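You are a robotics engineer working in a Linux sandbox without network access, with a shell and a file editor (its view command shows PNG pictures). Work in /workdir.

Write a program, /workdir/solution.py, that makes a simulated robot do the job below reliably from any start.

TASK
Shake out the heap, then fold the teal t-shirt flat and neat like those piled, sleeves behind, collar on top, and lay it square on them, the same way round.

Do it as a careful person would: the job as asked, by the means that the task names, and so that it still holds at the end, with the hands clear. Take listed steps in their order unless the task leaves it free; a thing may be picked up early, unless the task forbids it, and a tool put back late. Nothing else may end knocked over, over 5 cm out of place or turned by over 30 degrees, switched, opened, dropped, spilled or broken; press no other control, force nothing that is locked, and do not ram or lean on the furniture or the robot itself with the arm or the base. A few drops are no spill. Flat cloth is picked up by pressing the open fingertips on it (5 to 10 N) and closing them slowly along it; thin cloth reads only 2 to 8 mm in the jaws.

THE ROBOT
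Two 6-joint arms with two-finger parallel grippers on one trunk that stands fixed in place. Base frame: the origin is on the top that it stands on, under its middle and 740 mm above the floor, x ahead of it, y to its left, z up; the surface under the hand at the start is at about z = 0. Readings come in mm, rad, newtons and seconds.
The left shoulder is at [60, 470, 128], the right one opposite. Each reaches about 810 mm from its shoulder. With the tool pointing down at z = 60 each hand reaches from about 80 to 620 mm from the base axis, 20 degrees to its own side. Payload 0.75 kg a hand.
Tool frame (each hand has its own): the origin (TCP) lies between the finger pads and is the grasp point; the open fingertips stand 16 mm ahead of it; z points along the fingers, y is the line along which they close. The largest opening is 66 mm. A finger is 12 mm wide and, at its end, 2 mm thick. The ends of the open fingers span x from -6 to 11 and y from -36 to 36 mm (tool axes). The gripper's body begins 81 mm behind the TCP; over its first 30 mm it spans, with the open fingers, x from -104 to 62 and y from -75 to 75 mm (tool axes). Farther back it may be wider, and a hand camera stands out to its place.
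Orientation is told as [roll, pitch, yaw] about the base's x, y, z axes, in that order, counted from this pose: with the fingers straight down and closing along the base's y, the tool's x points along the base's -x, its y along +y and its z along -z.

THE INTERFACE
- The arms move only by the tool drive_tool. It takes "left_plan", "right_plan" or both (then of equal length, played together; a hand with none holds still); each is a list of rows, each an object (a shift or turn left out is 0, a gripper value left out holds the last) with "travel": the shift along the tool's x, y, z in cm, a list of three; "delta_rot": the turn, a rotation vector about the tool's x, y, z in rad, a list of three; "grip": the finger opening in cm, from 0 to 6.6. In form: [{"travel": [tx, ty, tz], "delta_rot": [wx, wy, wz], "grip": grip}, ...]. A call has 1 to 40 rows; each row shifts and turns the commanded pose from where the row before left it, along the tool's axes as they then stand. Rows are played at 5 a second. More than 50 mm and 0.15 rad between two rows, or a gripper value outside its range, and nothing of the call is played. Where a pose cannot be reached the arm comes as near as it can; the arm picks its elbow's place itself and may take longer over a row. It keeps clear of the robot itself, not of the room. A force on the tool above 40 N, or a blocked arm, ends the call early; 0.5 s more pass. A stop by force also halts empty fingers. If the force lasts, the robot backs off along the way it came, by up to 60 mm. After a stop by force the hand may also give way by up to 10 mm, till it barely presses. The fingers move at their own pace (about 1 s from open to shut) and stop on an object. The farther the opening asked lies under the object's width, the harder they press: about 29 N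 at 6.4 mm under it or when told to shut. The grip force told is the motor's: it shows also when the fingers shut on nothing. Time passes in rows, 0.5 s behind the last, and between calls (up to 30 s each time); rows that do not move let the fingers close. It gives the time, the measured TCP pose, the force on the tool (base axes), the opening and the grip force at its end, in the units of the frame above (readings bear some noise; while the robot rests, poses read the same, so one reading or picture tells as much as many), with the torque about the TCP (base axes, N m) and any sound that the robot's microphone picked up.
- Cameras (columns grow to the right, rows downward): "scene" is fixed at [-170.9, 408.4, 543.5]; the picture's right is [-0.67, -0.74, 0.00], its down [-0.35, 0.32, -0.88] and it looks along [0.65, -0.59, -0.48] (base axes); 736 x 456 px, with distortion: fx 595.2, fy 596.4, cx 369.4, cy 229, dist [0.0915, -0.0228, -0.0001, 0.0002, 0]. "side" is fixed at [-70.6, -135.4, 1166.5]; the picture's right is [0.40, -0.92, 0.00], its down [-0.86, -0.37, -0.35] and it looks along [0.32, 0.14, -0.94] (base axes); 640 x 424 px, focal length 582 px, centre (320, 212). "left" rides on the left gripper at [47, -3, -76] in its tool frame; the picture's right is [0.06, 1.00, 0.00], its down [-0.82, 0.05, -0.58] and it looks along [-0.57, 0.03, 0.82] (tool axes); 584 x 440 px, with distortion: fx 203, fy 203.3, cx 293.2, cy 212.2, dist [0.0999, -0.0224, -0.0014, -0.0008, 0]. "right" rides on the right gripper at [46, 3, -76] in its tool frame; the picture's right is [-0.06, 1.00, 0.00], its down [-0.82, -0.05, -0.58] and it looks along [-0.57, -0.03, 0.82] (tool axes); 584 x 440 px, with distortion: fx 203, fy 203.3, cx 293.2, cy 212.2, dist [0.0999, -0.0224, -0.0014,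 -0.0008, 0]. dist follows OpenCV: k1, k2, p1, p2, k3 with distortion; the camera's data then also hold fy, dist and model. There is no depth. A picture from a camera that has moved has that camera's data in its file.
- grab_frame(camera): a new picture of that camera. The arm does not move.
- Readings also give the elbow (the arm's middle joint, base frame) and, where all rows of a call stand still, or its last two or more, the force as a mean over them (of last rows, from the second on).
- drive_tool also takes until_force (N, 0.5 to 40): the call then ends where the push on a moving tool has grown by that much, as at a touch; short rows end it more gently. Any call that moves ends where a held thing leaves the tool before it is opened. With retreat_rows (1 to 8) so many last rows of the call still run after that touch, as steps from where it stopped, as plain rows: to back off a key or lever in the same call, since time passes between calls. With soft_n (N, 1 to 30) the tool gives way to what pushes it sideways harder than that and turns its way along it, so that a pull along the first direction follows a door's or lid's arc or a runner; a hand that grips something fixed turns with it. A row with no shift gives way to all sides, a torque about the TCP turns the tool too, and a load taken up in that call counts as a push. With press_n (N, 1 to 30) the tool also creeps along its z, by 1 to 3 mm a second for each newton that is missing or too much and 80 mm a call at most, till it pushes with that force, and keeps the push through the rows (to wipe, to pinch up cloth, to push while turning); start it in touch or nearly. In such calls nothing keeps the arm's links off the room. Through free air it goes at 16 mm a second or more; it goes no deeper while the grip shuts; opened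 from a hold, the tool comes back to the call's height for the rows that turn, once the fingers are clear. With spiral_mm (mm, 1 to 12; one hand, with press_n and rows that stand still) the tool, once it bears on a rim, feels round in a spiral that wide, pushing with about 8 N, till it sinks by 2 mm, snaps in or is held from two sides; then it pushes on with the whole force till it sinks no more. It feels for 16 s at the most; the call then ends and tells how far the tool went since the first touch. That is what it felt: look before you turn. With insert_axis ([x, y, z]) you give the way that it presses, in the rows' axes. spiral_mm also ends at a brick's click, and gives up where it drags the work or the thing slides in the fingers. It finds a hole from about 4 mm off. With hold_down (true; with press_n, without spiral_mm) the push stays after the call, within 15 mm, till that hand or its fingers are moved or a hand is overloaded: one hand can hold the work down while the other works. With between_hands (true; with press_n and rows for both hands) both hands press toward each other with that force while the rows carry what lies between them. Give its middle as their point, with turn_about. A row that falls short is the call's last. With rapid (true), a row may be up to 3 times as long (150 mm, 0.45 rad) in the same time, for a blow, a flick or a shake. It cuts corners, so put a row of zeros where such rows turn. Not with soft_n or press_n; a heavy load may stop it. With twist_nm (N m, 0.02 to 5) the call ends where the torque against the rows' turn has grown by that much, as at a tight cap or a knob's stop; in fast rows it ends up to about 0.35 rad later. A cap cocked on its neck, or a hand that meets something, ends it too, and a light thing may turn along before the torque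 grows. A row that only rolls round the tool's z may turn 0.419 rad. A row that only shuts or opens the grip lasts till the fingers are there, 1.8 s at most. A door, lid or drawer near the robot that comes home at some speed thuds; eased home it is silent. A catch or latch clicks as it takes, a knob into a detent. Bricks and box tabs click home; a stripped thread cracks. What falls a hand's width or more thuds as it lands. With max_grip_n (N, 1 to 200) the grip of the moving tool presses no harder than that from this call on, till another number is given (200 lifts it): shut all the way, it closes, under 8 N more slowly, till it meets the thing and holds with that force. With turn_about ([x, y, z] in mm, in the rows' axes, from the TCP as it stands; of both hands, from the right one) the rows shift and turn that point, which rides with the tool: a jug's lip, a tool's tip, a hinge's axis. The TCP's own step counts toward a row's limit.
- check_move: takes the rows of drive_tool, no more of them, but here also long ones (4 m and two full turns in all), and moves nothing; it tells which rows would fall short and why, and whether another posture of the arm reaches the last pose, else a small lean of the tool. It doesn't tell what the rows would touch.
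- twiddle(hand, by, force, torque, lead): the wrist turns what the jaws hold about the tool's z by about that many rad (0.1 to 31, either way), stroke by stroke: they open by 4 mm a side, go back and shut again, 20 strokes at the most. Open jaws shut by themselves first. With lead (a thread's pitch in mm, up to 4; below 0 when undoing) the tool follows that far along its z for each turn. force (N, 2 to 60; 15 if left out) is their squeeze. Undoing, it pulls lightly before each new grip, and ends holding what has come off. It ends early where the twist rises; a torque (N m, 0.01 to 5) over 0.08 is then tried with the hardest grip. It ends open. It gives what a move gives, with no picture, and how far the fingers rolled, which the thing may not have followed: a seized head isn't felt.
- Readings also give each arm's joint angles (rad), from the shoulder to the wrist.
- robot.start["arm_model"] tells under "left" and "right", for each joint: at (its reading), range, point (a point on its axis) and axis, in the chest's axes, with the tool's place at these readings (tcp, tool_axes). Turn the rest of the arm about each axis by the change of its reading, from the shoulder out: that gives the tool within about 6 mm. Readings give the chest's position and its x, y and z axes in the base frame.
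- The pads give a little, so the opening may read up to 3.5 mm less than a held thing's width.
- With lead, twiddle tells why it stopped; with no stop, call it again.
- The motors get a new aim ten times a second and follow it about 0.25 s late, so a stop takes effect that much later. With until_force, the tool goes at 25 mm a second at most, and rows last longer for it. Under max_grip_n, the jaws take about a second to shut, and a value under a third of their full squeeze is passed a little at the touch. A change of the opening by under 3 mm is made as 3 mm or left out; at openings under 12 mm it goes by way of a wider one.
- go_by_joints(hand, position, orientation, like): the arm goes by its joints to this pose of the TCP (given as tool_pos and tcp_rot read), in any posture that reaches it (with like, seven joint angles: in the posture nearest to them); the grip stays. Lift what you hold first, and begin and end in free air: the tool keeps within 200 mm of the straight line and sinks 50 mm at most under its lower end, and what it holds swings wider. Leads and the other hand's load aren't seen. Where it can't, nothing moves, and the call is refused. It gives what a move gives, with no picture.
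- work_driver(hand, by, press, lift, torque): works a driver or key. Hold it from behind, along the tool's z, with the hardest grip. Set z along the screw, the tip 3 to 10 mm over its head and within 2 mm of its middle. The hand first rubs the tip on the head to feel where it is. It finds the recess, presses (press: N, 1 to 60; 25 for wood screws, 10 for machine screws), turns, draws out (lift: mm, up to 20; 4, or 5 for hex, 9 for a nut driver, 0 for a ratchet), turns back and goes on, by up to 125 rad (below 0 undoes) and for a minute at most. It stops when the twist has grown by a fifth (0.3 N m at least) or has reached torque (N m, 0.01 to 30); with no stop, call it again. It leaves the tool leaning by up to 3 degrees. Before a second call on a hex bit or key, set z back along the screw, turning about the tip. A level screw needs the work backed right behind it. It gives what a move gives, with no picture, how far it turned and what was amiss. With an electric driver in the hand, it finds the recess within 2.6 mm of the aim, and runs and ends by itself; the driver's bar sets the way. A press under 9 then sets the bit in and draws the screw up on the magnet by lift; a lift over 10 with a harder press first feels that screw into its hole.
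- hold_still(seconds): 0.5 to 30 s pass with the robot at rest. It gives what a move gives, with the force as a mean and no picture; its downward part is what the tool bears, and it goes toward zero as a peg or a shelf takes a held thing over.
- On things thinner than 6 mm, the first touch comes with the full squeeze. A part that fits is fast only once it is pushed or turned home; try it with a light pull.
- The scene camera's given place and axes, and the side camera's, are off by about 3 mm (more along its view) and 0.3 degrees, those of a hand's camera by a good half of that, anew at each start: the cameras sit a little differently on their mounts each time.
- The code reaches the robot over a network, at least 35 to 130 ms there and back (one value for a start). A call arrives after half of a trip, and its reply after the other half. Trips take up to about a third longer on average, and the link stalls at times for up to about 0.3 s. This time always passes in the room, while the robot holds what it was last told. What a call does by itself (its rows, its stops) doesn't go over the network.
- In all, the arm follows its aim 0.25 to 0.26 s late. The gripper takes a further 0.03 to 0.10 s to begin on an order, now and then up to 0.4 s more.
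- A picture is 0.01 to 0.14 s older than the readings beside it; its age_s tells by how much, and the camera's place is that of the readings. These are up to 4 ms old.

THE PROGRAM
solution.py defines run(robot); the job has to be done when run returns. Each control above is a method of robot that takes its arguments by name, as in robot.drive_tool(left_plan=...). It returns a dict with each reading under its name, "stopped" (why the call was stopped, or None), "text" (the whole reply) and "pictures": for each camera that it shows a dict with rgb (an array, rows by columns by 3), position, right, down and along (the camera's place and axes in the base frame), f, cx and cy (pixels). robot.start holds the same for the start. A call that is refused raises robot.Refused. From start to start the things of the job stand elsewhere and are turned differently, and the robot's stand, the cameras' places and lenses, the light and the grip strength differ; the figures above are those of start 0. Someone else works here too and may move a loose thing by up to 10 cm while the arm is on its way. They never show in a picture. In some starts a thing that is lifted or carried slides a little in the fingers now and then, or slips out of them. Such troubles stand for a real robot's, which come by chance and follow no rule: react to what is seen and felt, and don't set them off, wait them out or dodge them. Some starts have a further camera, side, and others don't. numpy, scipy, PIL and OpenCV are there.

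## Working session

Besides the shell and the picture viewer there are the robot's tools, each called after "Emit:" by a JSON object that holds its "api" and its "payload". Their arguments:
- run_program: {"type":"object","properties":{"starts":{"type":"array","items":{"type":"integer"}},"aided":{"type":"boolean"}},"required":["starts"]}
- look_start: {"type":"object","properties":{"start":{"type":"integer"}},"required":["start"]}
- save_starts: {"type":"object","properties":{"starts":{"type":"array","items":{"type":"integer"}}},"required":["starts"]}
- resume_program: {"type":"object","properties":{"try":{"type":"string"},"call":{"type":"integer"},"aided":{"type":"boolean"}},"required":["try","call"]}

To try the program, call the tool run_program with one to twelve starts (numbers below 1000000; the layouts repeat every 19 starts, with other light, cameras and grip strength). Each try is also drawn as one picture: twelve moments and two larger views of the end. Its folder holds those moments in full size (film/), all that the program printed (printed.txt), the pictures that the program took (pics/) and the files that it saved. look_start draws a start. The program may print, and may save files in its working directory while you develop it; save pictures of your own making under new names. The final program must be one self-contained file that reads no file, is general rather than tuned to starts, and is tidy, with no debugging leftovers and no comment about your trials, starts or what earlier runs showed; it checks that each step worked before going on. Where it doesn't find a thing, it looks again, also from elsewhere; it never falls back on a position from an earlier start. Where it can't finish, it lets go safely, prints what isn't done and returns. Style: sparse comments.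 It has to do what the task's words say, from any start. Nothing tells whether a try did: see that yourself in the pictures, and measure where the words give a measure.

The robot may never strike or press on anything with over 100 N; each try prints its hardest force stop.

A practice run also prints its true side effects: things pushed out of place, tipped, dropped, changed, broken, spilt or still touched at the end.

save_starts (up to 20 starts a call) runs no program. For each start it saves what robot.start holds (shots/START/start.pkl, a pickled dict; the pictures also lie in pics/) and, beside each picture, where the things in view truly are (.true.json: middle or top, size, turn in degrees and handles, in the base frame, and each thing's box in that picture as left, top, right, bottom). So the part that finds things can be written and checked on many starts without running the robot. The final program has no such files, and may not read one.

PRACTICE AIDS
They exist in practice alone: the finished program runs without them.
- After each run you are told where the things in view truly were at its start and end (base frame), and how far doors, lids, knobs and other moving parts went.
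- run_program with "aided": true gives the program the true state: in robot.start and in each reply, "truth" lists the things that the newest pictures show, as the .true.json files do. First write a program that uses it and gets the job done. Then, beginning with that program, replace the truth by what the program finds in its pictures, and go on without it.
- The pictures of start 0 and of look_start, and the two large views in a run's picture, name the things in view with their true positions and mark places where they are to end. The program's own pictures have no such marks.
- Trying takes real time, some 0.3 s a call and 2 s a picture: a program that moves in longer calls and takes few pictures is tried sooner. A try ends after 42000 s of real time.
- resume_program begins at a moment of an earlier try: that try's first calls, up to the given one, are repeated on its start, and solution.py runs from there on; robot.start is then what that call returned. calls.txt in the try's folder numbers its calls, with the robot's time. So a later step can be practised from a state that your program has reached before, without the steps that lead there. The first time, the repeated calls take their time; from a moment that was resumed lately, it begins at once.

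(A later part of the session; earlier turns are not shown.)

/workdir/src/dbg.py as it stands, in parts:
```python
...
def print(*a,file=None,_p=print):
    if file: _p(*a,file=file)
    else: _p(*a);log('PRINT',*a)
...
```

```bash
cd /workdir; cat src/dbg.py; cat dv.py; cat fake.py; ls runs/017_start11 runs/017_start11/*/ | head -120
```

```text
import time, pickle, traceback, functools
T0=time.time();N=[0]
np.set_printoptions(precision=1,suppress=True,linewidth=250)
def log(*a):
    with open('log.txt','a') as f: print(*a,file=f)
def _fmt(x):
    if isinstance(x,Pile): return f'Pile({x.origin},{np.degrees(x.angle):.1f},{x.length:.0f}x{x.width:.0f}x{x.height:.0f},fl {x.flower})'
    if isinstance(x,Frame): return f'Frame({x.origin},{np.degrees(x.angle):.1f})'
    if isinstance(x,Grasp): return f'G({x.place},{np.degrees(bearing(x.closing)):.0f},sp {x.spin:.1f})'
    if isinstance(x,Arm): return x.name
    if isinstance(x,dict): return '{'+', '.join(f'{_fmt(k)}:{_fmt(v)}' for k,v in x.items())+'}'
    if isinstance(x,(list,tuple)): return '['+', '.join(_fmt(v) for v in x[:4])+']' if not(len(x) and isinstance(x[0],View)) else f'{len(x)} views'
    if isinstance(x,float): return f'{x:.2f}'
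    return str(x) if not isinstance(x,Sight) else f'Sight({area(x.cloth):.0f},white {area(x.white&x.cloth):.0f})'
def _pack(views): return [dict(v.__dict__,rgb=cv2.imencode('.jpg',v.rgb[...,::-1],[1,97,cv2.IMWRITE_JPEG_SAMPLING_FACTOR,cv2.IMWRITE_JPEG_SAMPLING_FACTOR_444])[1]) for v in views]
def dump(tag,views,job,**k):
    N[0]+=1;log('  dump',N[0],tag,'calls',CALLS[0])
    pickle.dump(dict(views=_pack(views),pile=job.pile and job.pile.__dict__,station=job.station and job.station.__dict__,**k),open(f'{N[0]:02d}_{tag}.pkl','wb'))
def save_state(job):
    pickle.dump(dict(arms=[(a.errors,a.mount) for a in job.arms],atlas=[x.astype(np.float16) for x in job.eyes.atlas],table=job.table>0,pile=job.pile.__dict__,station=job.station.__dict__),open('state.pkl','wb'))
def _wrap(cls,name,after=None):
    f=getattr(cls,name)
    @functools.wraps(f)
    def g(self,*a,**k):
        log(f'> {name} call {CALLS[0]}',_fmt(a)[:230]) if name not in('plan_grasps','find_hem','shirt_frame') else 0
        try: r=f(self,*a,**k)
        except Setback as e:
            if not getattr(e,'said',0): log('  SETBACK',name,e);e.said=1
            raise
        if r is not None: log(f'< {name}',_fmt(r)[:230])
        if after: after(self,r)
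        return r
    setattr(cls,name,g)
def _surveyed(j,r):
    log('pile',_fmt(j.pile),'station',_fmt(j.station),*[(np.degrees(a.errors[:6]),a.errors[6:]) for a in j.arms]);dump('survey',j.sight.views,j,height=4.);save_state(j)
_wrap(Job,'survey',_surveyed)
_wrap(Job,'observe',lambda j,r:dump('look',r.views,j,height=r.height))
_wrap(Job,'view_closely',lambda j,r:dump('close',r,j,height=30.))
for _n in 'spread pull_out lay_from find_hem lay_flat turn_over shirt_frame fold_over fold_sides fold_half stack recover pinch plan_grasps'.split(): _wrap(Job,_n)
_si=Sight.__init__
def _si2(self,views,height,pile=None): _si(self,views,height,pile);self.height=height
Sight.__init__=_si2
_reg=register
def register(*a,**k):
    r=_reg(*a,**k);REG.append(f'{len(r[1])}({norm(r[0][:3])*1000:.0f},{norm(r[0][3:]):.1f})' if r else '-');return r
REG=[];CALLS=[0]
class Spy:
    def __init__(s,r): s.r=r;s.start=r.start;s.Refused=r.Refused;s.job=None
    def grab_frame(s,**k): CALLS[0]+=1;return s.r.grab_frame(**k)
    def __getattr__(s,n): return getattr(s.r,n)
    def drive_tool(s,**k): CALLS[0]+=1;return s.r.drive_tool(**k)
_go=Mover.go
def _go2(self,paths,*a,**k):
    if REG: log('  reg',*REG);REG.clear()
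    try: return _go(self,paths,*a,**k)
    finally:
        r=self.reply
        log(f"  go {CALLS[0]} t{r['time']:.0f} real {time.time()-T0:.0f} {(r['stopped'] or '')[:90]}",*[f"| {a.name[0]} {a.tip.round()} e {(a.true_tip()-a.tip).round()} F {a.force.round()} o {a.opening}" for a in paths])
Mover.go=_go2
def print(*a,file=None,_p=print):
    if file: _p(*a,file=file)
    else: _p(*a);log('PRINT',*a)
_run=run
def run(robot):
    try: (globals().get('experiment') or _run)(Spy(robot))
    except Exception: log(traceback.format_exc());raise
"""dump viewer helpers"""
import pickle,glob,sys,os,importlib.util
import numpy as np,cv2
def lib():
    src=''.join(open(f'/workdir/src/{n}.py').read() for n in ('motion','vision','shapes','job'))
    import types
    m=types.ModuleType('S');exec(compile(src,'S','exec'),m.__dict__);return m
S=lib()
def mk(cls,d):
    if not d: return None
    o=object.__new__(cls);o.__dict__.update(d);return o
def load(f):
    d=pickle.load(open(f,'rb'))
    d['views']=[mk(S.View,dict(v,rgb=np.ascontiguousarray(cv2.imdecode(v['rgb'],1)[...,::-1]))) for v in d['views']]
    d['pile']=mk(S.Pile,d['pile']);d['station']=mk(S.Frame,d['station'])
    return d
def mosaic(views,h,slant=1.3):
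    acc=np.zeros(S.MAP_X.shape+(3,));w=np.zeros(S.MAP_X.shape)
    for v in views:
        p=v.plan(h,slant).astype(float)
        k=(p.max(-1)>0)*(0.02+(S.is_teal(p)|v.is_wood(p))*1.0)*(v.focal[0]/v.position[2])**2
        acc+=p*k[...,None];w+=k
    return (acc/np.maximum(w,1e-9)[...,None]).astype(np.uint8)
class Canvas:
    def __init__(s,img,box=(-150,650,-480,480),z=1.0):
        s.z=z;(u0,v0),(u1,v1)=S.cells([(box[1],box[3]),(box[0],box[2])]).astype(int)
        u0,v0=max(u0,0),max(v0,0);s.o=np.array([u0,v0])
        s.im=cv2.resize(np.ascontiguousarray(img[v0:v1,u0:u1]),None,fx=z,fy=z,interpolation=cv2.INTER_CUBIC);s.sl=(slice(v0,v1),slice(u0,u1))
    def px(s,p): return np.round((S.cells(np.asarray(p)[...,:2])-s.o+.5)*s.z-.5).astype(np.int32)
    def line(s,p,c,closed=True): cv2.polylines(s.im,[s.px(p)],closed,c,1)
    def dot(s,p,c,r=3): cv2.circle(s.im,tuple(int(a) for a in s.px(p)),r,c,-1)
    def mask(s,m,c):
        m=cv2.resize(m[s.sl].astype(np.uint8),s.im.shape[1::-1],interpolation=cv2.INTER_NEAREST)
        cv2.drawContours(s.im,cv2.findContours(m,cv2.RETR_LIST,cv2.CHAIN_APPROX_NONE)[0],-1,c,1)
    def text(s,t,row=0): cv2.putText(s.im,t,(4,14+14*row),0,.45,(255,255,0),1)
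def sheet(ims,cols,out='/workdir/v/a.png'):
    h=max(i.shape[0] for i in ims);w=max(i.shape[1] for i in ims)
    ims=[np.pad(i,((0,h-i.shape[0]+2),(0,w-i.shape[1]+2),(0,0))) for i in ims]
    while len(ims)%cols: ims.append(ims[0]*0)
    cv2.imwrite(out,np.vstack([np.hstack(ims[i:i+cols]) for i in range(0,len(ims),cols)])[...,::-1])
def draw(f,z=1.0,box=(-150,650,-480,480),fit=False):
    d=load(f);h=d['height'];c=Canvas(mosaic(d['views'],h),box,z)
    if 'close' not in f:
        s=S.Sight(d['views'],h,d['pile']);c.mask(s.cloth,(255,0,255))
        if fit and len(s.points):
            m=s.points.mean(0);c=Canvas(mosaic(d['views'],h),(m[0]-fit,m[0]+fit,m[1]-fit,m[1]+fit),z);c.mask(s.cloth,(255,0,255))
    st=os.path.dirname(f)+'/state.pkl'
    if os.path.exists(st) and not fit: c.mask(pickle.load(open(st,'rb'))['table'],(0,0,255))
    if d['pile']: c.line(d['pile'].corners()[[0,2,6,4]],(255,0,0))
    if d['station'] and 'survey' in f: c.line(d['station'].place(S.SHIRT_OUTLINE),(255,255,255))
    c.text(f.split('runs/')[-1][:-4]);return c.im
if __name__=='__main__':
    cols=int(sys.argv[1]);z=float(sys.argv[2]);fit=int(sys.argv[3])
    fs=[f for a in sys.argv[4:] for f in sorted(glob.glob('/workdir/runs/'+a+'*.pkl')) if 'state' not in f]
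    sheet([draw(f,z,fit=fit) for f in fs],cols)
"""dry run of single steps on dumped states with an ideal robot"""
from dv import *
import traceback
class Fake:
    def __init__(s,start): s.start=start;s.job=None
    def drive_tool(s,**k):
        r=dict(s.start,stopped=None)
        for a in s.job.arms:
            tip,ax=a.command
            r[a.name+'_tool_pos']=tip-S.TIP*ax[:,2];r[a.name+'_tcp_rot']=S.Rot.from_matrix(ax@S.FINGERS_DOWN).as_euler('xyz')
            r[a.name+'_opening']=a.grip or 3.;r[a.name+'_wrist_force']=[0,0,12]
        return r
def job_from(f):
    r=Fake(pickle.load(open('/workdir/shots/0/start.pkl','rb')));j=r.job=S.Job(r)
    d=load(f);st=pickle.load(open(os.path.dirname(f)+'/state.pkl','rb'))
    j.pile=d['pile'];j.table=S.depth_inside(st['table']);j.station=d['station'];j.sight=S.Sight(d['views'],d['height'],j.pile)
    j.eyes.glance=lambda arms:d['views']
    return j
if __name__=='__main__':
    np.set_printoptions(precision=1,suppress=True)
    for f in [f for a in sys.argv[1:] for f in sorted(glob.glob('runs/'+a+'*.pkl'))]:
        j=job_from(f);j.plan_station();pg=j.plan_grasps;costs=[]
        def spy(g): r=pg(g);costs.append(round(r[1]) if r[0] else -1);return r
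        j.plan_grasps=spy
        try:
            j.observe();hem=j.find_hem();fr=j.shirt_frame()
            what='flat' if fr else 'hem' if hem else 'spread'
            j.lay_flat(hem,j.station) if hem else j.spread()
            print(f[9:-4],what,'ok',costs)
        except S.Setback as e: print(f[9:-4],what,e,costs,[x.name for x in traceback.extract_tb(e.__traceback__)][1:4])
runs/017_start11:
01_close.pkl
02_survey.pkl
03_look.pkl
04_look.pkl
05_look.pkl
06_look.pkl
07_look.pkl
08_look.pkl
calls.txt
film
film.png
log.txt
pics
printed.txt
solution.py
state.pkl

runs/017_start11/film/:
00_0s.png
01_9s.png
02_47s.png
03_66s.png
04_79s.png
05_93s.png
06_113s.png
07_126s.png
08_144s.png
09_164s.png
10_194s.png
11_219s.png

runs/017_start11/pics/:
000_left.json
000_left.png
000_right.json
000_right.png
000_scene.json
000_scene.png
000_side.json
000_side.png
002_side.json
002_side.png
003_scene.json
003_scene.png
005_left.json
005_left.png
006_right.json
006_right.png
009_left.json
009_left.png
010_right.json
010_right.png
012_left.json
012_left.png
013_right.json
013_right.png
015_left.json
015_left.png
016_right.json
016_right.png
019_left.json
019_left.png
020_right.json
020_right.png
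022_left.json
022_left.png
023_right.json
023_right.png
026_left.json
026_left.png
027_right.json
027_right.png
029_left.json
029_left.png
030_right.json
030_right.png
033_left.json
033_left.png
034_side.json
034_side.png
036_left.json
036_left.png
037_side.json
037_side.png
040_left.json
040_left.png
041_right.json
041_right.png
042_side.json
042_side.png
044_left.json
044_left.png
045_right.json
045_right.png
046_side.json
046_side.png
062_left.json
062_left.png
063_right.json
063_right.png
064_side.json
064_side.png
067_left.json
067_left.png
068_right.json
068_right.png
069_side.json
069_side.png
084_left.json
084_left.png
085_right.json
085_right.png
087_side.json
087_side.png
089_left.json
089_left.png
090_right.json
090_right.png
091_side.json
```

```bash
cd /workdir; python dv.py 6 0.85 290 '017_start11/0[3-8]_look' '017_start14/0[3-8]_look' '017_start5/0[3-8]_look' '017_start0/0[3-8]_look'; cat runs/017_start11/log.txt | cut -c1-220 | sed -n 1,200p
```

```text
> survey call 0 []
  go 1 t3 real 2  | l [270. 500. 300.] e [ 1.  1. -1.] F [ 6. -0.  2.] o 66.0 | r [ 270. -500.  300.] e [-1. -3. -7.] F [-1.  0. -7.] o 66.0
  go 4 t6 real 5  | l [300. 260. 230.] e [-1.  1. -1.] F [-7.  6. -6.] o 66.0 | r [ 300. -260.  230.] e [-2. -4.  1.] F [-8. -8. -6.] o 66.0
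  go 7 t8 real 8  | l [250. 170. 190.] e [0. 2. 3.] F [-1.  5.  2.] o 66.0 | r [ 250. -170.  190.] e [-0. -2.  4.] F [-0. -1.  2.] o 66.0
  go 10 t10 real 10  | l [330. 160. 210.] e [-2.  3.  1.] F [-7.  7. -4.] o 66.0 | r [ 330. -160.  210.] e [-1. -5.  1.] F [-6. -6. -3.] o 66.0
  go 13 t13 real 14  | l [150. 190. 190.] e [ 3. -2. -4.] F [  5. -10.   1.] o 66.0 | r [ 150. -190.  190.] e [ 4.  2. -2.] F [ 5. 11.  2.] o 66.0
  go 16 t16 real 17  | l [200. 160. 200.] e [ 2. -1. -3.] F [ 8. -9.  3.] o 66.0 | r [ 200. -160.  200.] e [ 1.  0. -2.] F [ 9. 10.  4.] o 66.0
  go 19 t18 real 19  | l [300. 230. 340.] e [ 0.  0. -6.] F [-2.  1. -7.] o 66.0 | r [ 300. -230.  340.] e [-3. -2. -1.] F [-3. -4. -9.] o 66.0
  go 22 t21 real 23  | l [140. 300. 280.] e [ 3. -1. -0.] F [ 4. -5.  5.] o 66.0 | r [ 140. -300.  280.] e [ 1. -1. -0.] F [4. 6. 6.] o 66.0
  go 25 t25 real 27  | l [360. 400. 300.] e [-3. -1. -1.] F [-7.  2. -7.] o 66.0 | r [ 360. -400.  300.] e [-4. -2. -2.] F [-9. -2. -7.] o 66.0
> view_closely call 27 [[410.6 395.6]]
  reg 134(42,12.4) 129(37,11.4) 75(38,10.6) 75(46,14.9) 139(36,10.6) 81(37,12.7) 88(42,12.3) 58(37,6.2) 172(26,6.0) 113(25,3.8) 74(24,2.7) 68(33,10.5) 149(24,5.4) 128(24,4.6) 86(25,5.5) 114(27,3.8) 139(4,1.4) 134(3,0.6) 
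  go 28 t47 real 140  | l [287. 491. 290.] e [ 5.  2. -1.] F [6. 0. 4.] o 66.0
  reg 36(2,1.8)
  go 31 t51 real 145  | l [363. 320. 290.] e [-5. -2. -0.] F [-8.  5. -8.] o 66.0
< view_closely 4 views
  dump 1 close calls 33
pile Pile([373.2 384.9],19.3,221x188x35,fl [413.1 398.7]) station Frame([83.  -4.8],0.7) (array([ 0.5, -0. , -0.3, -1.2,  1.9,  1. ]), array([ 7.2,  1.9, -0.4])) (array([ 0. ,  0. , -0. , -0.2, -0.3,  1.3]), array([0.1, 
  dump 2 survey calls 33
> observe call 33 []
  reg 24(2,1.4)
  go 34 t61 real 172  | l [187. 221. 360.] e [-0. -1. -2.] F [ 2. -7.  9.] o 66.0 | r [ 199. -142.  360.] e [-2. -5. -0.] F [-2. -5. -6.] o 66.0
< observe Sight(30256,white 596)
  dump 3 look calls 37
> spread call 37 []
< plan_grasps [{left:{yaw:-0.93, lean:[ 0.2 -0.2], grip:45.00}, right:{yaw:2.21, lean:[-0.2  0.2], grip:45.00}}, 6.15]
> pinch call 37 [{left:G([211.8 132.8],-143,sp -0.6), right:G([347.9 -50.5],-143,sp -0.6)}]
< plan_grasps [{left:{yaw:-0.93, lean:[ 0.2 -0.2], grip:45.00}, right:{yaw:2.21, lean:[-0.2  0.2], grip:45.00}}, 6.15]
  reg 206(4,1.5) 176(3,1.4)
  go 38 t65 real 178  | l [212. 133. 135.] e [5. 2. 4.] F [ 0. -1.  5.] o 45.0 | r [348. -50. 135.] e [1. 2. 3.] F [-12. -13.  -5.] o 45.0
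  reg 31(1,0.7) 26(2,1.1)
  go 42 t68 real 183  | l [212. 133.  40.] e [3. 0. 5.] F [ 1. -1.  5.] o 45.0 | r [348. -50.  40.] e [5. 7. 8.] F [2. 2. 5.] o 45.0
  go 43 t69 real 188  | l [212. 133.   3.] e [ 1. -0.  3.] F [ 0. -2.  5.] o 45.0 | r [348. -50.  -2.] e [-1.  0.  7.] F [1. 2. 5.] o 45.0
  go 44 t70 real 194  | l [212. 133.   0.] e [ 1. -0.  4.] F [ 1. -1.  6.] o 45.0 | r [348. -50.  -7.] e [-1.  0. 11.] F [ 5.  3. 14.] o 45.6
  go 45 t71 real 201  | l [212. 133.  -2.] e [ 2. -0.  6.] F [ 0. -0. 11.] o 45.0
  go 46 t73 real 239  | l [212. 133.  -2.] e [-3. -3.  6.] F [-2. -0. 10.] o 1.9 | r [348. -50.  -7.] e [-5. -2. 11.] F [-4. -6. 14.] o 2.2
  go 47 t77 real 292  | l [311. 123. 485.] e [-0. -0. -7.] F [ 2. -2.  1.] o 1.9 | r [ 315. -127.  485.] e [-1. -2. -7.] F [ 1. -0. -4.] o 2.2
  go 48 t78 real 308  | l [311. 183. 485.] e [-0.  0. -4.] F [ -2.   2. -10.] o 1.9 | r [ 315. -187.  485.] e [ 2. -2. -5.] F [ 3.  2. -4.] o 2.2
  go 49 t79 real 327  | l [311. 183. 485.] e [ 3. -0. -4.] F [ 8. -6. 13.] o 1.9 | r [ 315. -187.  485.] e [ 1. -4. -3.] F [ 9.  5. 11.] o 2.2
  go 50 t84 real 389  | l [146. 181.  78.] e [-0.  1.  2.] F [ 1. -1.  5.] o 1.9 | r [ 150. -189.   78.] e [ 1. -3.  5.] F [1. 0. 6.] o 2.2
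  go 51 t87 real 422  | l [146. 181. 168.] e [-4.  2. -7.] F [ 1.  0. -6.] o 44.3 | r [ 150. -189.  168.] e [-5. -7. -7.] F [ 1.  0. -6.] o 45.3
> observe call 51 []
  go 52 t89 real 424  | l [188. 220. 360.] e [-6.  3. -2.] F [-2.  5. -9.] o 66.0 | r [ 200. -143.  360.] e [-4. -7. -0.] F [ -3.  -8. -12.] o 66.0
< observe Sight(71992,white 8584)
  dump 4 look calls 55
< find_hem {left:G([303.7 149.3],-134,sp 0.0), right:G([ 311.7 -146.9],136,sp 0.0)}
> lay_flat call 55 [{left:G([303.7 149.3],-134,sp 0.0), right:G([ 311.7 -146.9],136,sp 0.0)}, Frame([83.  -4.8],0.7)]
> pinch call 55 [{left:G([303.7 149.3],-134,sp -0.0), right:G([ 311.7 -146.9],136,sp -0.0)}]
< plan_grasps [{left:{yaw:-0.77, lean:[0. 0.], grip:45.00}, right:{yaw:0.80, lean:[0. 0.], grip:45.00}}, 1.55]
  reg 169(6,2.9) 155(3,0.7)
  go 56 t93 real 430  | l [304. 149. 135.] e [ 2.  0. -3.] F [-6.  8. -2.] o 45.0 | r [ 312. -147.  135.] e [0. 6. 6.] F [-2. -1.  3.] o 45.0
  reg 43(11,3.4) 47(1,0.8)
  go 60 t95 real 434  | l [304. 149.  40.] e [ 6. -3.  3.] F [ 1. -2.  4.] o 45.0 | r [ 312. -147.   40.] e [1. 7. 7.] F [1. 2. 5.] o 45.0
  go 61 t96 real 440  | l [304. 149.  -0.] e [ 3. -0.  3.] F [ 1. -1.  5.] o 45.0 | r [ 312. -147.   -0.] e [1. 2. 7.] F [1. 2. 6.] o 45.0
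  go 62 t97 real 452  | l [304. 149.  -3.] e [ 3. -0.  6.] F [ 2. -0.  9.] o 45.0 | r [ 312. -147.   -3.] e [2. 2. 7.] F [1. 3. 6.] o 45.0
  go 63 t98 real 466  | r [ 312. -147.   -7.] e [ 2.  3. 10.] F [ 1.  1. 10.] o 45.0
  go 64 t100 real 513  | l [304. 149.  -3.] e [-0. -6.  6.] F [-0. -2.  9.] o 2.5 | r [ 312. -147.   -7.] e [-0.  6. 10.] F [-1.  3. 10.] o 2.5
  go 65 t104 real 571  | l [311. 144. 485.] e [-1. -2. -8.] F [ 5. -6.  3.] o 2.5 | r [ 315. -148.  485.] e [ 2. -3. -7.] F [3. 4. 0.] o 2.5
  go 66 t105 real 578  | l [311. 144. 485.] e [-0. -2. -5.] F [ 8. -8. 12.] o 2.5 | r [ 315. -148.  485.] e [ 2. -3. -6.] F [4. 5. 2.] o 2.5
  go 67 t106 real 594  | l [311. 144. 485.] e [ 3. -3. -5.] F [ 8. -9. 13.] o 2.5 | r [ 315. -148.  485.] e [ 1. -0. -8.] F [ 1.  1. -6.] o 2.5
  go 68 t113 real 675  | l [ 93. 141.  15.] e [ 1. -2.  3.] F [ 0. -2.  4.] o 2.5 | r [  97. -151.   15.] e [3. 1. 4.] F [1. 3. 4.] o 2.5
  go 69 t116 real 708  | l [ 77. 157. 125.] e [ 2.  5. -6.] F [ 1. -0. -7.] o 28.5 | r [  81. -166.  125.] e [ 2. -8. -6.] F [ 1.  1. -7.] o 28.5
> observe call 69 []
  go 70 t118 real 710  | l [155. 181. 360.] e [-5.  2. -2.] F [ -2.   6. -10.] o 66.0 | r [ 153. -198.  360.] e [ 1. -6. -3.] F [ -2.  -6. -10.] o 66.0
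< observe Sight(133820,white 0)
  dump 5 look calls 73
< find_hem {left:G([ 79.2 130.5],-42,sp 0.0), right:G([  92.  -163.3],48,sp 0.0)}
> lay_flat call 73 [{left:G([ 79.2 130.5],-42,sp 0.0), right:G([  92.  -163.3],48,sp 0.0)}, Frame([83.  -4.8],0.7)]
> pinch call 73 [{left:G([ 79.2 130.5],-42,sp -0.0), right:G([  92.  -163.3],48,sp -0.0)}]
< plan_grasps [{left:{yaw:-2.31, lean:[0. 0.], grip:45.00}, right:{yaw:2.40, lean:[0. 0.], grip:45.00}}, 10.39]
  reg 104(4,1.9) 68(4,2.4)
  go 74 t122 real 716  | l [ 79. 131. 135.] e [6. 0. 3.] F [-0. -1.  5.] o 45.0 | r [  92. -163.  135.] e [2. 4. 5.] F [0. 1. 6.] o 45.0
  reg 31(4,1.8) 25(5,2.2)
  go 78 t124 real 720  | l [ 79. 131.  40.] e [ 6. -0.  3.] F [-1. -2.  5.] o 45.0 | r [  92. -163.   40.] e [1. 4. 3.] F [-0.  2.  5.] o 45.0
  go 79 t126 real 726  | l [ 79. 131.   2.] e [ 2. -1.  2.] F [ 1. -2.  4.] o 45.0 | r [  92. -163.    2.] e [1. 2. 3.] F [0. 2. 6.] o 45.0
  go 80 t126 real 738  | l [ 79. 131.  -1.] e [ 1. -1.  3.] F [ 0. -1.  6.] o 45.0 | r [  92. -163.    1.] e [1. 2. 4.] F [1. 3. 5.] o 45.0
  go 81 t127 real 750  | l [ 79. 131.  -3.] e [ 2. -2.  4.] F [ 0. -2. 10.] o 45.0 | r [  92. -163.   -1.] e [1. 2. 4.] F [1. 2. 7.] o 45.0
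  go 82 t128 real 762  | r [  92. -163.   -3.] e [1. 3. 6.] F [ 0.  0. 11.] o 45.0
  go 83 t131 real 802  | l [ 79. 131.  -3.] e [ 5. -4.  4.] F [ 1. -0.  8.] o 3.4 | r [  92. -163.   -3.] e [3. 5. 6.] F [ 1. -2.  9.] o 2.5
  go 84 t135 real 856  | l [311. 144. 485.] e [-3. -6. -9.] F [-0. -2. -4.] o 3.1 | r [ 315. -148.  485.] e [-1. -1. -7.] F [-0.  1. -7.] o 2.2
  go 85 t136 real 867  | l [311. 144. 485.] e [-3. -5. -8.] F [ 1. -1. -6.] o 3.1 | r [ 315. -148.  485.] e [-1. -1. -5.] F [ 2.  4. -2.] o 2.2
  go 86 t137 real 886  | l [311. 144. 485.] e [ 1. -3. -3.] F [  9. -10.  15.] o 3.1 | r [ 315. -148.  485.] e [ 3.  1. -8.] F [ 0.  2. -7.] o 2.2
  go 87 t144 real 976  | l [ 93. 141.  15.] e [ 0. -3.  5.] F [ 1. -3.  4.] o 3.1 | r [  97. -151.   15.] e [1. 3. 3.] F [1. 2. 4.] o 2.2
  go 88 t147 real 1006  | l [ 77. 157. 125.] e [ 1.  3. -7.] F [ 1. -0. -6.] o 27.9 | r [  81. -166.  125.] e [ 1. -6. -8.] F [ 0.  0. -7.] o 28.2
> observe call 88 []
  go 89 t149 real 1008  | l [195. 178. 360.] e [-4.  1. -2.] F [ -3.   6. -10.] o 66.0 | r [ 194. -184.  360.] e [-5. -3. -2.] F [ -3.  -7. -11.] o 66.0
< observe Sight(139976,white 0)
  dump 6 look calls 92
< shirt_frame Frame([67.9  0.6],-0.2)
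< find_hem {left:G([ 81.7 146.7],-45,sp 0.0), right:G([  79.3 -146. ],45,sp 0.0)}
> fold_sides call 92 [Frame([67.9  0.6],-0.2)]
> fold_over call 92 [[395.3 197.9], [398.6   9.3], 95, 14]
> pinch call 92 [{left:G([395.3 197.9],-89,sp 0.3)}]
< plan_grasps [{left:{yaw:0.02, lean:[0. 0.], grip:45.00}}, 4.96]
  reg 112(7,4.9) 79(2,0.5)
  go 93 t154 real 1014  | l [395. 198. 135.] e [-1.  1.  0.] F [-10.   8.  -1.] o 45.0 | r [ 290. -410.  300.] e [2. 1. 2.] F [1. 1. 4.] o 66.0
  reg -
  go 96 t156 real 1017  | l [395. 198.  40.] e [ 3. -2.  6.] F [ 1. -0.  5.] o 45.0
  go 97 t157 real 1025  | l [395. 198.  -1.] e [ 2. -1.  5.] F [ 2. -1.  7.] o 45.0
  go 98 t158 real 1034  | l [395. 198.  -4.] e [ 2. -2.  9.] F [ 0.  0. 10.] o 45.0
  go 99 t161 real 1062  | l [395. 198.  -4.] e [ 1. -7.  8.] F [ 1. -1.  7.] o 2.5
  go 100 t164 real 1105  | l [399.   9.  18.] e [-0.  2.  2.] F [-8. 14.  0.] o 2.5
  go 101 t166 real 1130  | l [399. -16. 128.] e [  0.  -0. -19.] F [-0. -2. -7.] o 28.5
> observe call 101 [[287.9  -0.2], 5.00]
  go 102 t170 real 1140  | l [201. 180. 360.] e [-1. -1. -0.] F [ 5. -9. 10.] o 66.0 | r [ 201. -180.  360.] e [-0. -5. -0.] F [-2. -7. -8.] o 66.0
< observe Sight(112412,white 0)
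  dump 7 look calls 105
> fold_over call 105 [[121.8 140. ], [77.4 53.1], 34.15, 12]
> pinch call 105 [{left:G([121.8 140. ],-117,sp 0.1)}]
< plan_grasps [{left:{yaw:-0.47, lean:[0. 0.], grip:45.00}}, 5.91]
  reg 137(6,4.0) 98(3,0.5)
  go 106 t173 real 1145  | l [122. 140. 135.] e [3. 1. 2.] F [ 0. -2.  5.] o 45.0 | r [ 290. -410.  300.] e [1. 7. 1.] F [1. 0. 4.] o 66.0
  reg 23(6,0.9)
  go 109 t175 real 1148  | l [122. 140.  40.] e [2. 1. 4.] F [ 2. -2.  4.] o 45.0
  go 110 t176 real 1151  | l [122. 140.   2.] e [ 0. -1.  3.] F [ 1. -1.  5.] o 45.0
  go 111 t177 real 1160  | l [122. 140.  -0.] e [ 1. -1.  3.] F [-0. -1.  5.] o 45.0
  go 112 t178 real 1170  | l [122. 140.  -2.] e [ 1. -2.  5.] F [-0. -1.  7.] o 45.0
  go 113 t179 real 1179  | l [122. 140.  -5.] e [ 1. -3.  6.] F [ 1. -1. 15.] o 44.6
  go 114 t181 real 1214  | l [122. 140.  -5.] e [-1. -5.  6.] F [-1. -1. 11.] o 3.1
  go 114 t181 real 1214  | l [122. 140.  -5.] e [-1. -5.  6.] F [-1. -1. 11.] o 3.1
  SETBACK fold_over an arm would touch the robot
PRINT an arm would touch the robot
> recover call 114 []
  go 115 t184 real 1246  | l [122. 140. 140.] e [ -1.   4. -11.] F [-0. -1. -7.] o 40.0 | r [ 290. -410.  300.] e [ 1.  5. -1.] F [-0.  0.  2.] o 40.0
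> observe call 115 []
  go 116 t187 real 1248  | l [196. 152. 360.] e [-4.  2. -5.] F [-2.  3. -8.] o 66.0 | r [ 187. -211.  360.] e [-1.  2. -3.] F [-2. -6. -8.] o 66.0
< observe Sight(111420,white 0)
  dump 8 look calls 119
< find_hem {left:G([482.8  66. ],-147,sp 0.0), right:G([ 429.  -176.6],123,sp 0.0)}
> lay_flat call 119 [{left:G([482.8  66. ],-147,sp 0.0), right:G([ 429.  -176.6],123,sp 0.0)}, Frame([83.  -4.8],0.7)]
> pinch call 119 [{left:G([482.8  66. ],-147,sp 0.2), right:G([ 429.  -176.6],123,sp 0.2)}]
< plan_grasps [{left:{yaw:-0.99, lean:[0. 0.], grip:45.00}, right:{yaw:0.58, lean:[0. 0.], grip:45.00}}, 1.21]
  reg 146(10,6.4) 99(2,0.5)
  go 120 t191 real 1255  | l [483.  66. 135.] e [ 4. -0. -1.] F [-16.  16.  -4.] o 45.0 | r [ 429. -177.  135.] e [ 0.  2. -1.] F [-13. -10.  -4.] o 45.0
  reg - 16(3,1.6)
  go 124 t193 real 1259  | l [483.  66.  40.] e [2. 1. 1.] F [-11.  12.   0.] o 45.0 | r [ 429. -177.   40.] e [6. 7. 6.] F [2. 1. 5.] o 45.0
  go 125 t194 real 1266  | l [483.  66.  -6.] e [ 3. -2. 10.] F [-2.  3.  9.] o 45.0 | r [ 429. -177.   -2.] e [-1.  1.  7.] F [2. 2. 5.] o 45.0
  go 126 t195 real 1279  | r [ 429. -177.   -6.] e [ 0.  2. 10.] F [-0. -1. 10.] o 45.0
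  go 127 t198 real 1323  | l [483.  66.  -6.] e [-4. -9. 10.] F [-6.  4.  8.] o 2.5 | r [ 429. -177.   -6.] e [-3.  8.  9.] F [-2.  0. 11.] o 3.1
  go 128 t202 real 1373  | l [311. 123. 485.] e [ 2. -4. -8.] F [ 1. -4. -3.] o 2.2 | r [ 315. -127.  485.] e [ 1. -0. -9.] F [ 1.  1. -7.] o 2.8
  go 129 t203 real 1383  | l [311. 144. 485.] e [ -3. -12.  -5.] F [  9. -15.  14.] o 2.2 | r [ 315. -148.  485.] e [-4.  8. -6.] F [ 5. 11.  2.] o 2.8
  go 130 t204 real 1396  | l [311. 144. 485.] e [ -4. -11.  -7.] F [  9. -15.  15.] o 2.2 | r [ 315. -148.  485.] e [-2.  4. -6.] F [10. 13. 12.] o 2.8
  go 131 t210 real 1452  | l [ 93. 141.  15.] e [-0. -8.  6.] F [ 0. -8.  4.] o 2.2 | r [  97. -151.   15.] e [-2.  5.  6.] F [1. 8. 3.] o 2.5
  go 132 t213 real 1476  | l [ 77. 157. 125.] e [ 4.  1. -6.] F [ 1. -1. -8.] o 28.2 | r [  81. -166.  125.] e [ 1. -6. -6.] F [ 1.  0. -7.] o 27.6
  go 133 t214 real 1481  | l [ 77. 157. 140.] e [ 4.  1. -7.] F [ 0. -2. -7.] o 28.2 | r [  81. -166.  140.] e [ 1. -6. -7.] F [-1.  1. -8.] o 27.6
  go 134 t219 real 1509  | l [290. 410. 300.] e [-5. -2. -1.] F [-6.  1. -7.] o 28.2 | r [ 290. -410.  300.] e [-4. -3. -5.] F [-6. -2. -8.] o 27.6
```

View /workdir/runs/017_start11/film.png

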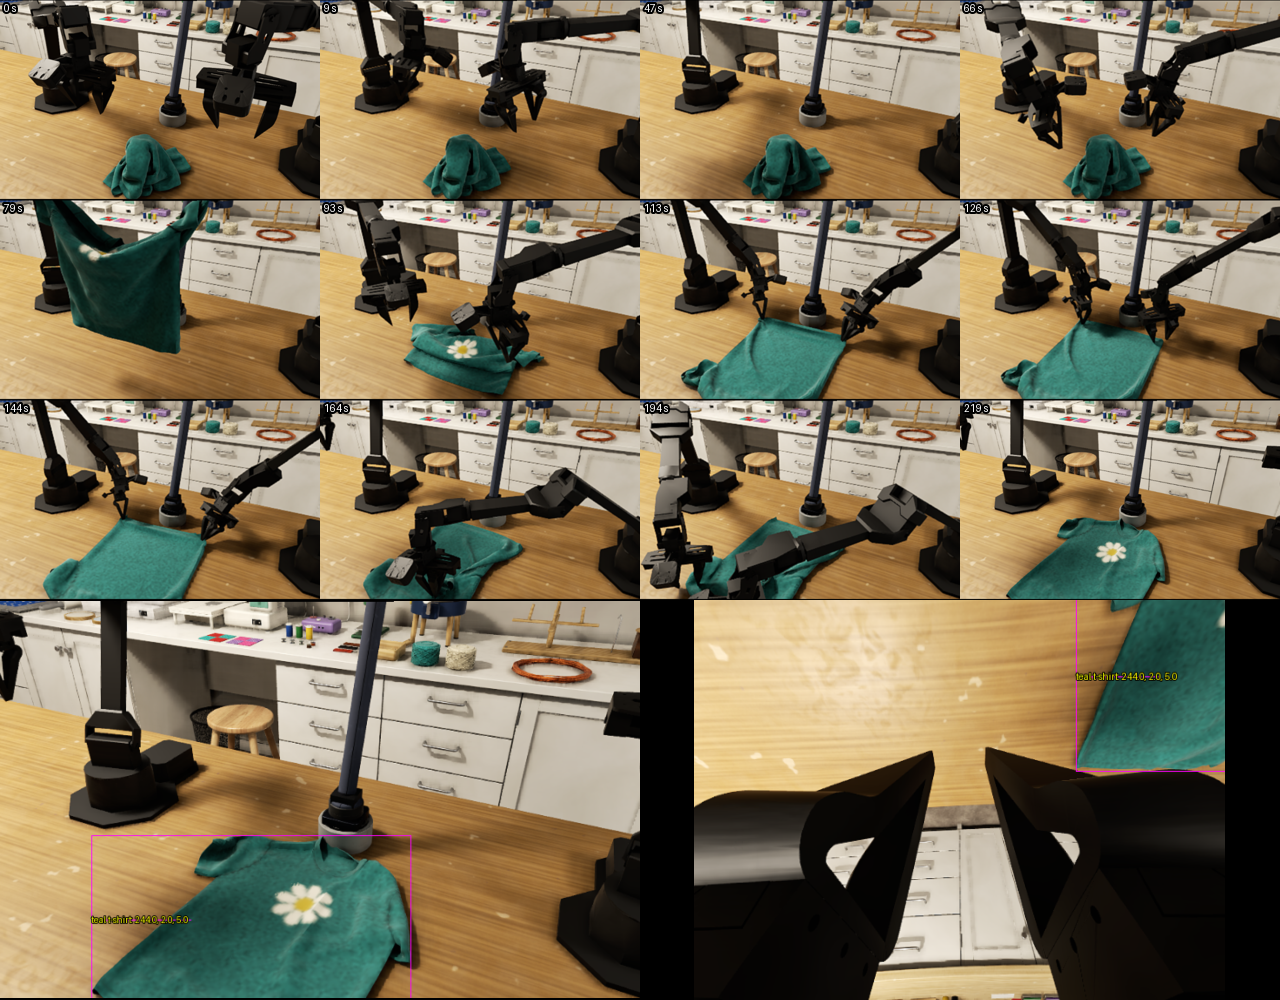

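View /workdir/v/a.png

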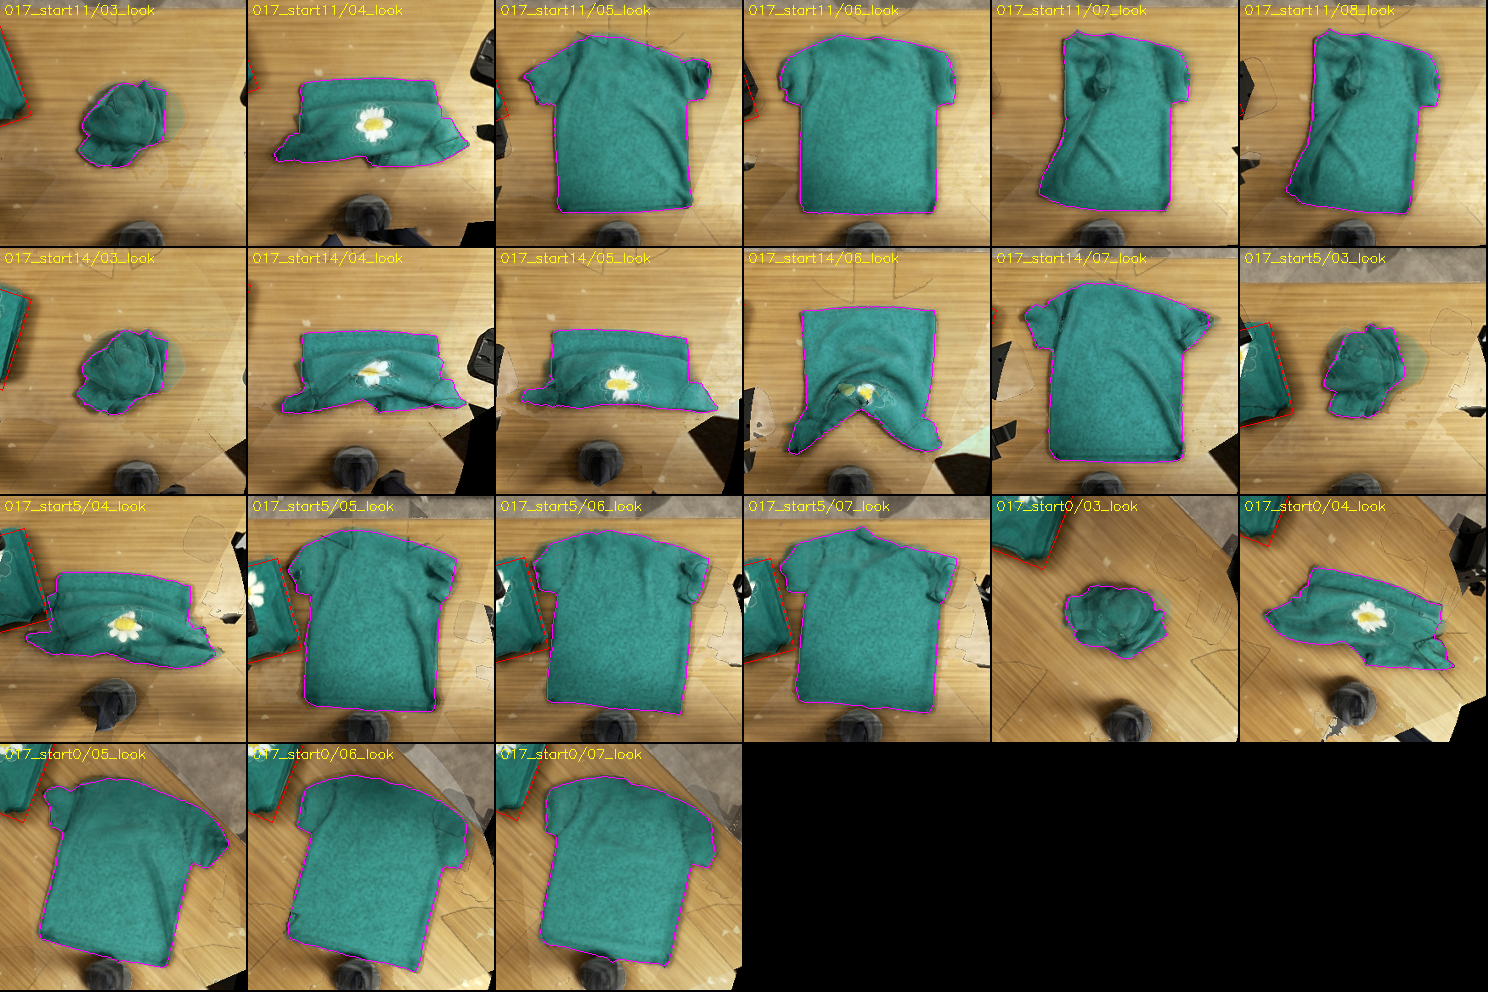

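```bash
cd /workdir; cat st.py; time python st.py 2>&1 | tail -25
```

```text
from dv import *
import time
start=pickle.load(open('shots/0/start.pkl','rb'))
class R: pass
r=R();r.start=start
T=pickle.load(open('tables.pkl','rb'));P=pickle.load(open('piles.pkl','rb'))
np.set_printoptions(precision=0,suppress=True)
ims=[]
for k in range(19):
    j=S.Job(r);tm=S.hull(np.array(T[k]));j.table=S.depth_inside(tm);j.pile=S.Pile(P[k][0],P[k][1]-np.pi/2,222,187,36)
    t=time.time();j.plan_station();f=j.station
    o=f.place(S.SHIRT_OUTLINE)
    print(k,f.origin,'%.0f'%np.degrees(f.angle),'awk %.0f'%j.awkwardness(f),'edge %.0f'%S.sample(j.table,o).min(),'pile %.0f'%S.sample(S.depth_inside(~j.pile.footprint()),o).min(),
      'short',[round(a.distance(f.place((424,143*a.side)))-a.reach(445)) for a in j.arms],'half',[round(a.distance(f.place((360,70*a.side)))) for a in j.arms],'%.1fs'%(time.time()-t))
    c=Canvas(np.dstack([tm*90+j.open_top()*60]*3).astype(np.uint8),(-300,700,-600,600),0.55);c.line(o,(255,255,255));c.dot(j.pile.flower,(255,255,0));c.text(str(k));ims.append(c.im)
sheet(ims,5)
0 [66. 15.] -15 awk 9 edge 11 pile 14 short [-106, -275] half [605, 470] 0.5s
1 [ 58. -19.] -27 awk 16 edge -4 pile 14 short [-17, -388] half [687, 365] 0.4s
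2 [66. -5.] -28 awk 17 edge -27 pile 14 short [-16, -386] half [685, 370] 0.4s
3 [ 98. -13.] -46 awk 70 edge -57 pile 14 short [89, -489] half [771, 281] 0.4s
4 [ 91. -28.] 12 awk 8 edge 123 pile 202 short [-226, -112] half [514, 598] 0.4s
5 [60. -6.] -6 awk 7 edge 8 pile 16 short [-148, -232] half [574, 501] 0.4s
6 [ 37. -54.] -32 awk 36 edge -31 pile 14 short [26, -458] half [730, 294] 0.4s
7 [60. -0.] -6 awk 6 edge 7 pile 14 short [-155, -227] half [568, 507] 0.4s
8 [68. -1.] -29 awk 18 edge -24 pile 15 short [-15, -385] half [684, 372] 0.4s
9 [114. -75.] 3 awk 13 edge 24 pile 34 short [-123, -167] half [612, 542] 0.4s
10 [ 82. -20.] -3 awk 8 edge 37 pile 48 short [-143, -201] half [583, 525] 0.4s
11 [83. -5.] 1 awk 8 edge 35 pile 58 short [-173, -170] half [553, 554] 0.4s
12 [60.  3.] -8 awk 7 edge 8 pile 15 short [-142, -240] half [578, 496] 0.4s
13 [ 53. -28.] -39 awk 50 edge -40 pile 18 short [47, -482] half [741, 281] 0.4s
14 [ 82. -29.] -1 awk 8 edge 34 pile 48 short [-149, -194] half [579, 528] 0.4s
15 [ 83. -37.] 0 awk 8 edge 23 pile 148 short [-149, -193] half [581, 528] 0.4s
16 [67. -5.] -31 awk 23 edge -30 pile 16 short [-1, -405] half [696, 355] 0.4s
17 [67. -6.] -33 awk 27 edge -34 pile 14 short [10, -421] half [706, 340] 0.6s
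18 [ 45. -43.] -29 awk 23 edge -36 pile 14 short [5, -424] half [710, 327] 0.4s
real	0m9.200s
user	0m9.077s
sys	0m0.237s
```

```bash
cd /workdir; for r in 012_start11 013_start11; do ls runs/$r; cat runs/$r/printed.txt | tail -30 | cut -c1-250; done; cat src/e10.py src/e11.py
```

```text
a0_left.json
a0_left.png
a0_right.json
a0_right.png
b_scene.json
b_scene.png
calls.txt
d_scene.json
d_scene.png
d_side.json
d_side.png
e_scene.json
e_scene.png
e_side.json
e_side.png
film
film.png
log.txt
pics
printed.txt
solution.py
a0_left.json
a0_left.png
b_scene.json
b_scene.png
c_scene.json
c_scene.png
calls.txt
d_scene.json
d_scene.png
d_side.json
d_side.png
e_scene.json
e_scene.png
e_side.json
e_side.png
f_scene.json
f_scene.png
f_side.json
f_side.png
film
film.png
log.txt
pics
printed.txt
s_side.json
s_side.png
solution.py

def run(robot):
    m=Mover(robot);L,R=m.arms;cal11(m)
    P={L:np.array([88,46.]),R:np.array([90,-94.])};Q={L:np.array([497,77.]),R:np.array([497,-63.])};u=np.array([1.,0])
    ln=lambda a,x:np.array([x,-.5*a.side])
    pinch2(m,{a:(P[a],u,ln(a,0),44) for a in P},'a')
    path={a:[dict(tip=at(P[a]+(Q[a]-P[a])*(1-np.cos(t))/2,24*t/np.pi+140*np.sin(t)**.8+4),lean=ln(a,-.3*t/np.pi)) for t in np.linspace(0,np.pi-1e-6,9)[1:]] for a in P}
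    m.go({a:path[a][:4] for a in P},speed=200);snap(m,'b',['scene'])
    m.go({a:path[a][4:] for a in P},speed=200);show(m,'over');snap(m,'d',['scene','side'])
    m.go({a:[dict(grip=25),dict(tip=at(Q[a]+u*30,32),speed=100),dict(tip=at(Q[a]+u*30,110))] for a in P})
    park(m);snap(m,'e')

def run(robot):
    m=Mover(robot);L,R=m.arms;cal11(m);a=L
    P=mask_of(m,'s',(400,0));lo=P[:,0].min();mid=P[P[:,0]<lo+40][:,1].mean();log(P.min(0),P.max(0),mid)
    p=np.array([lo+8,mid]);u=np.array([1.,0])
    pinch2(m,{a:(p,u,UPRIGHT,56)},'a')
    c=np.array([368.,384]);f=heading(np.radians(20))
    m.go({a:[dict(tip=at(p+u*25,80)),dict(tip=at(p+u*80,160))]},speed=150);snap(m,'b',['scene'])
    m.go({a:[dict(tip=at(p+u*130,290))]},speed=150);snap(m,'c',['scene'])
    m.go({a:[dict(tip=at(c-f*130,300),yaw=a.yaw+np.radians(20))]},speed=150);snap(m,'d',['scene','side'])
    m.go({a:[dict(tip=at(c-f*110,260)),dict(tip=at(c-f*60,180)),dict(tip=at(c+f*20,110),lean=-f*.3),dict(tip=at(c+f*75,72),lean=-f*.6),dict(tip=at(c+f*105,58))]},speed=120);show(m,'laid');snap(m,'e',['scene','side'])
    m.go({a:[dict(grip=35),dict(tip=a.tip+at(f*40,10),speed=100),dict(tip=a.tip+at(f*40,120))]})
    m.go({a:[dict(tip=np.array([120,700,260.]),lean=UPRIGHT)]});snap(m,'f')
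```

```bash
cd /workdir; python - <<'E'
import cv2,numpy as np
r='runs/013_start11/'
ims=[cv2.imread(r+n+'.png') for n in ('s_side','e_side','f_side')]
f=cv2.imread(r+'film.png');print(f.shape)
top=np.hstack([cv2.resize(i[60:330,60:460],None,fx=1.066,fy=1.066) for i in ims])
top=cv2.resize(top,(1280,top.shape[0]))
cv2.imwrite('v/a.png',np.vstack([top,f]))
E
```

```text
(1000, 1280, 3)
```

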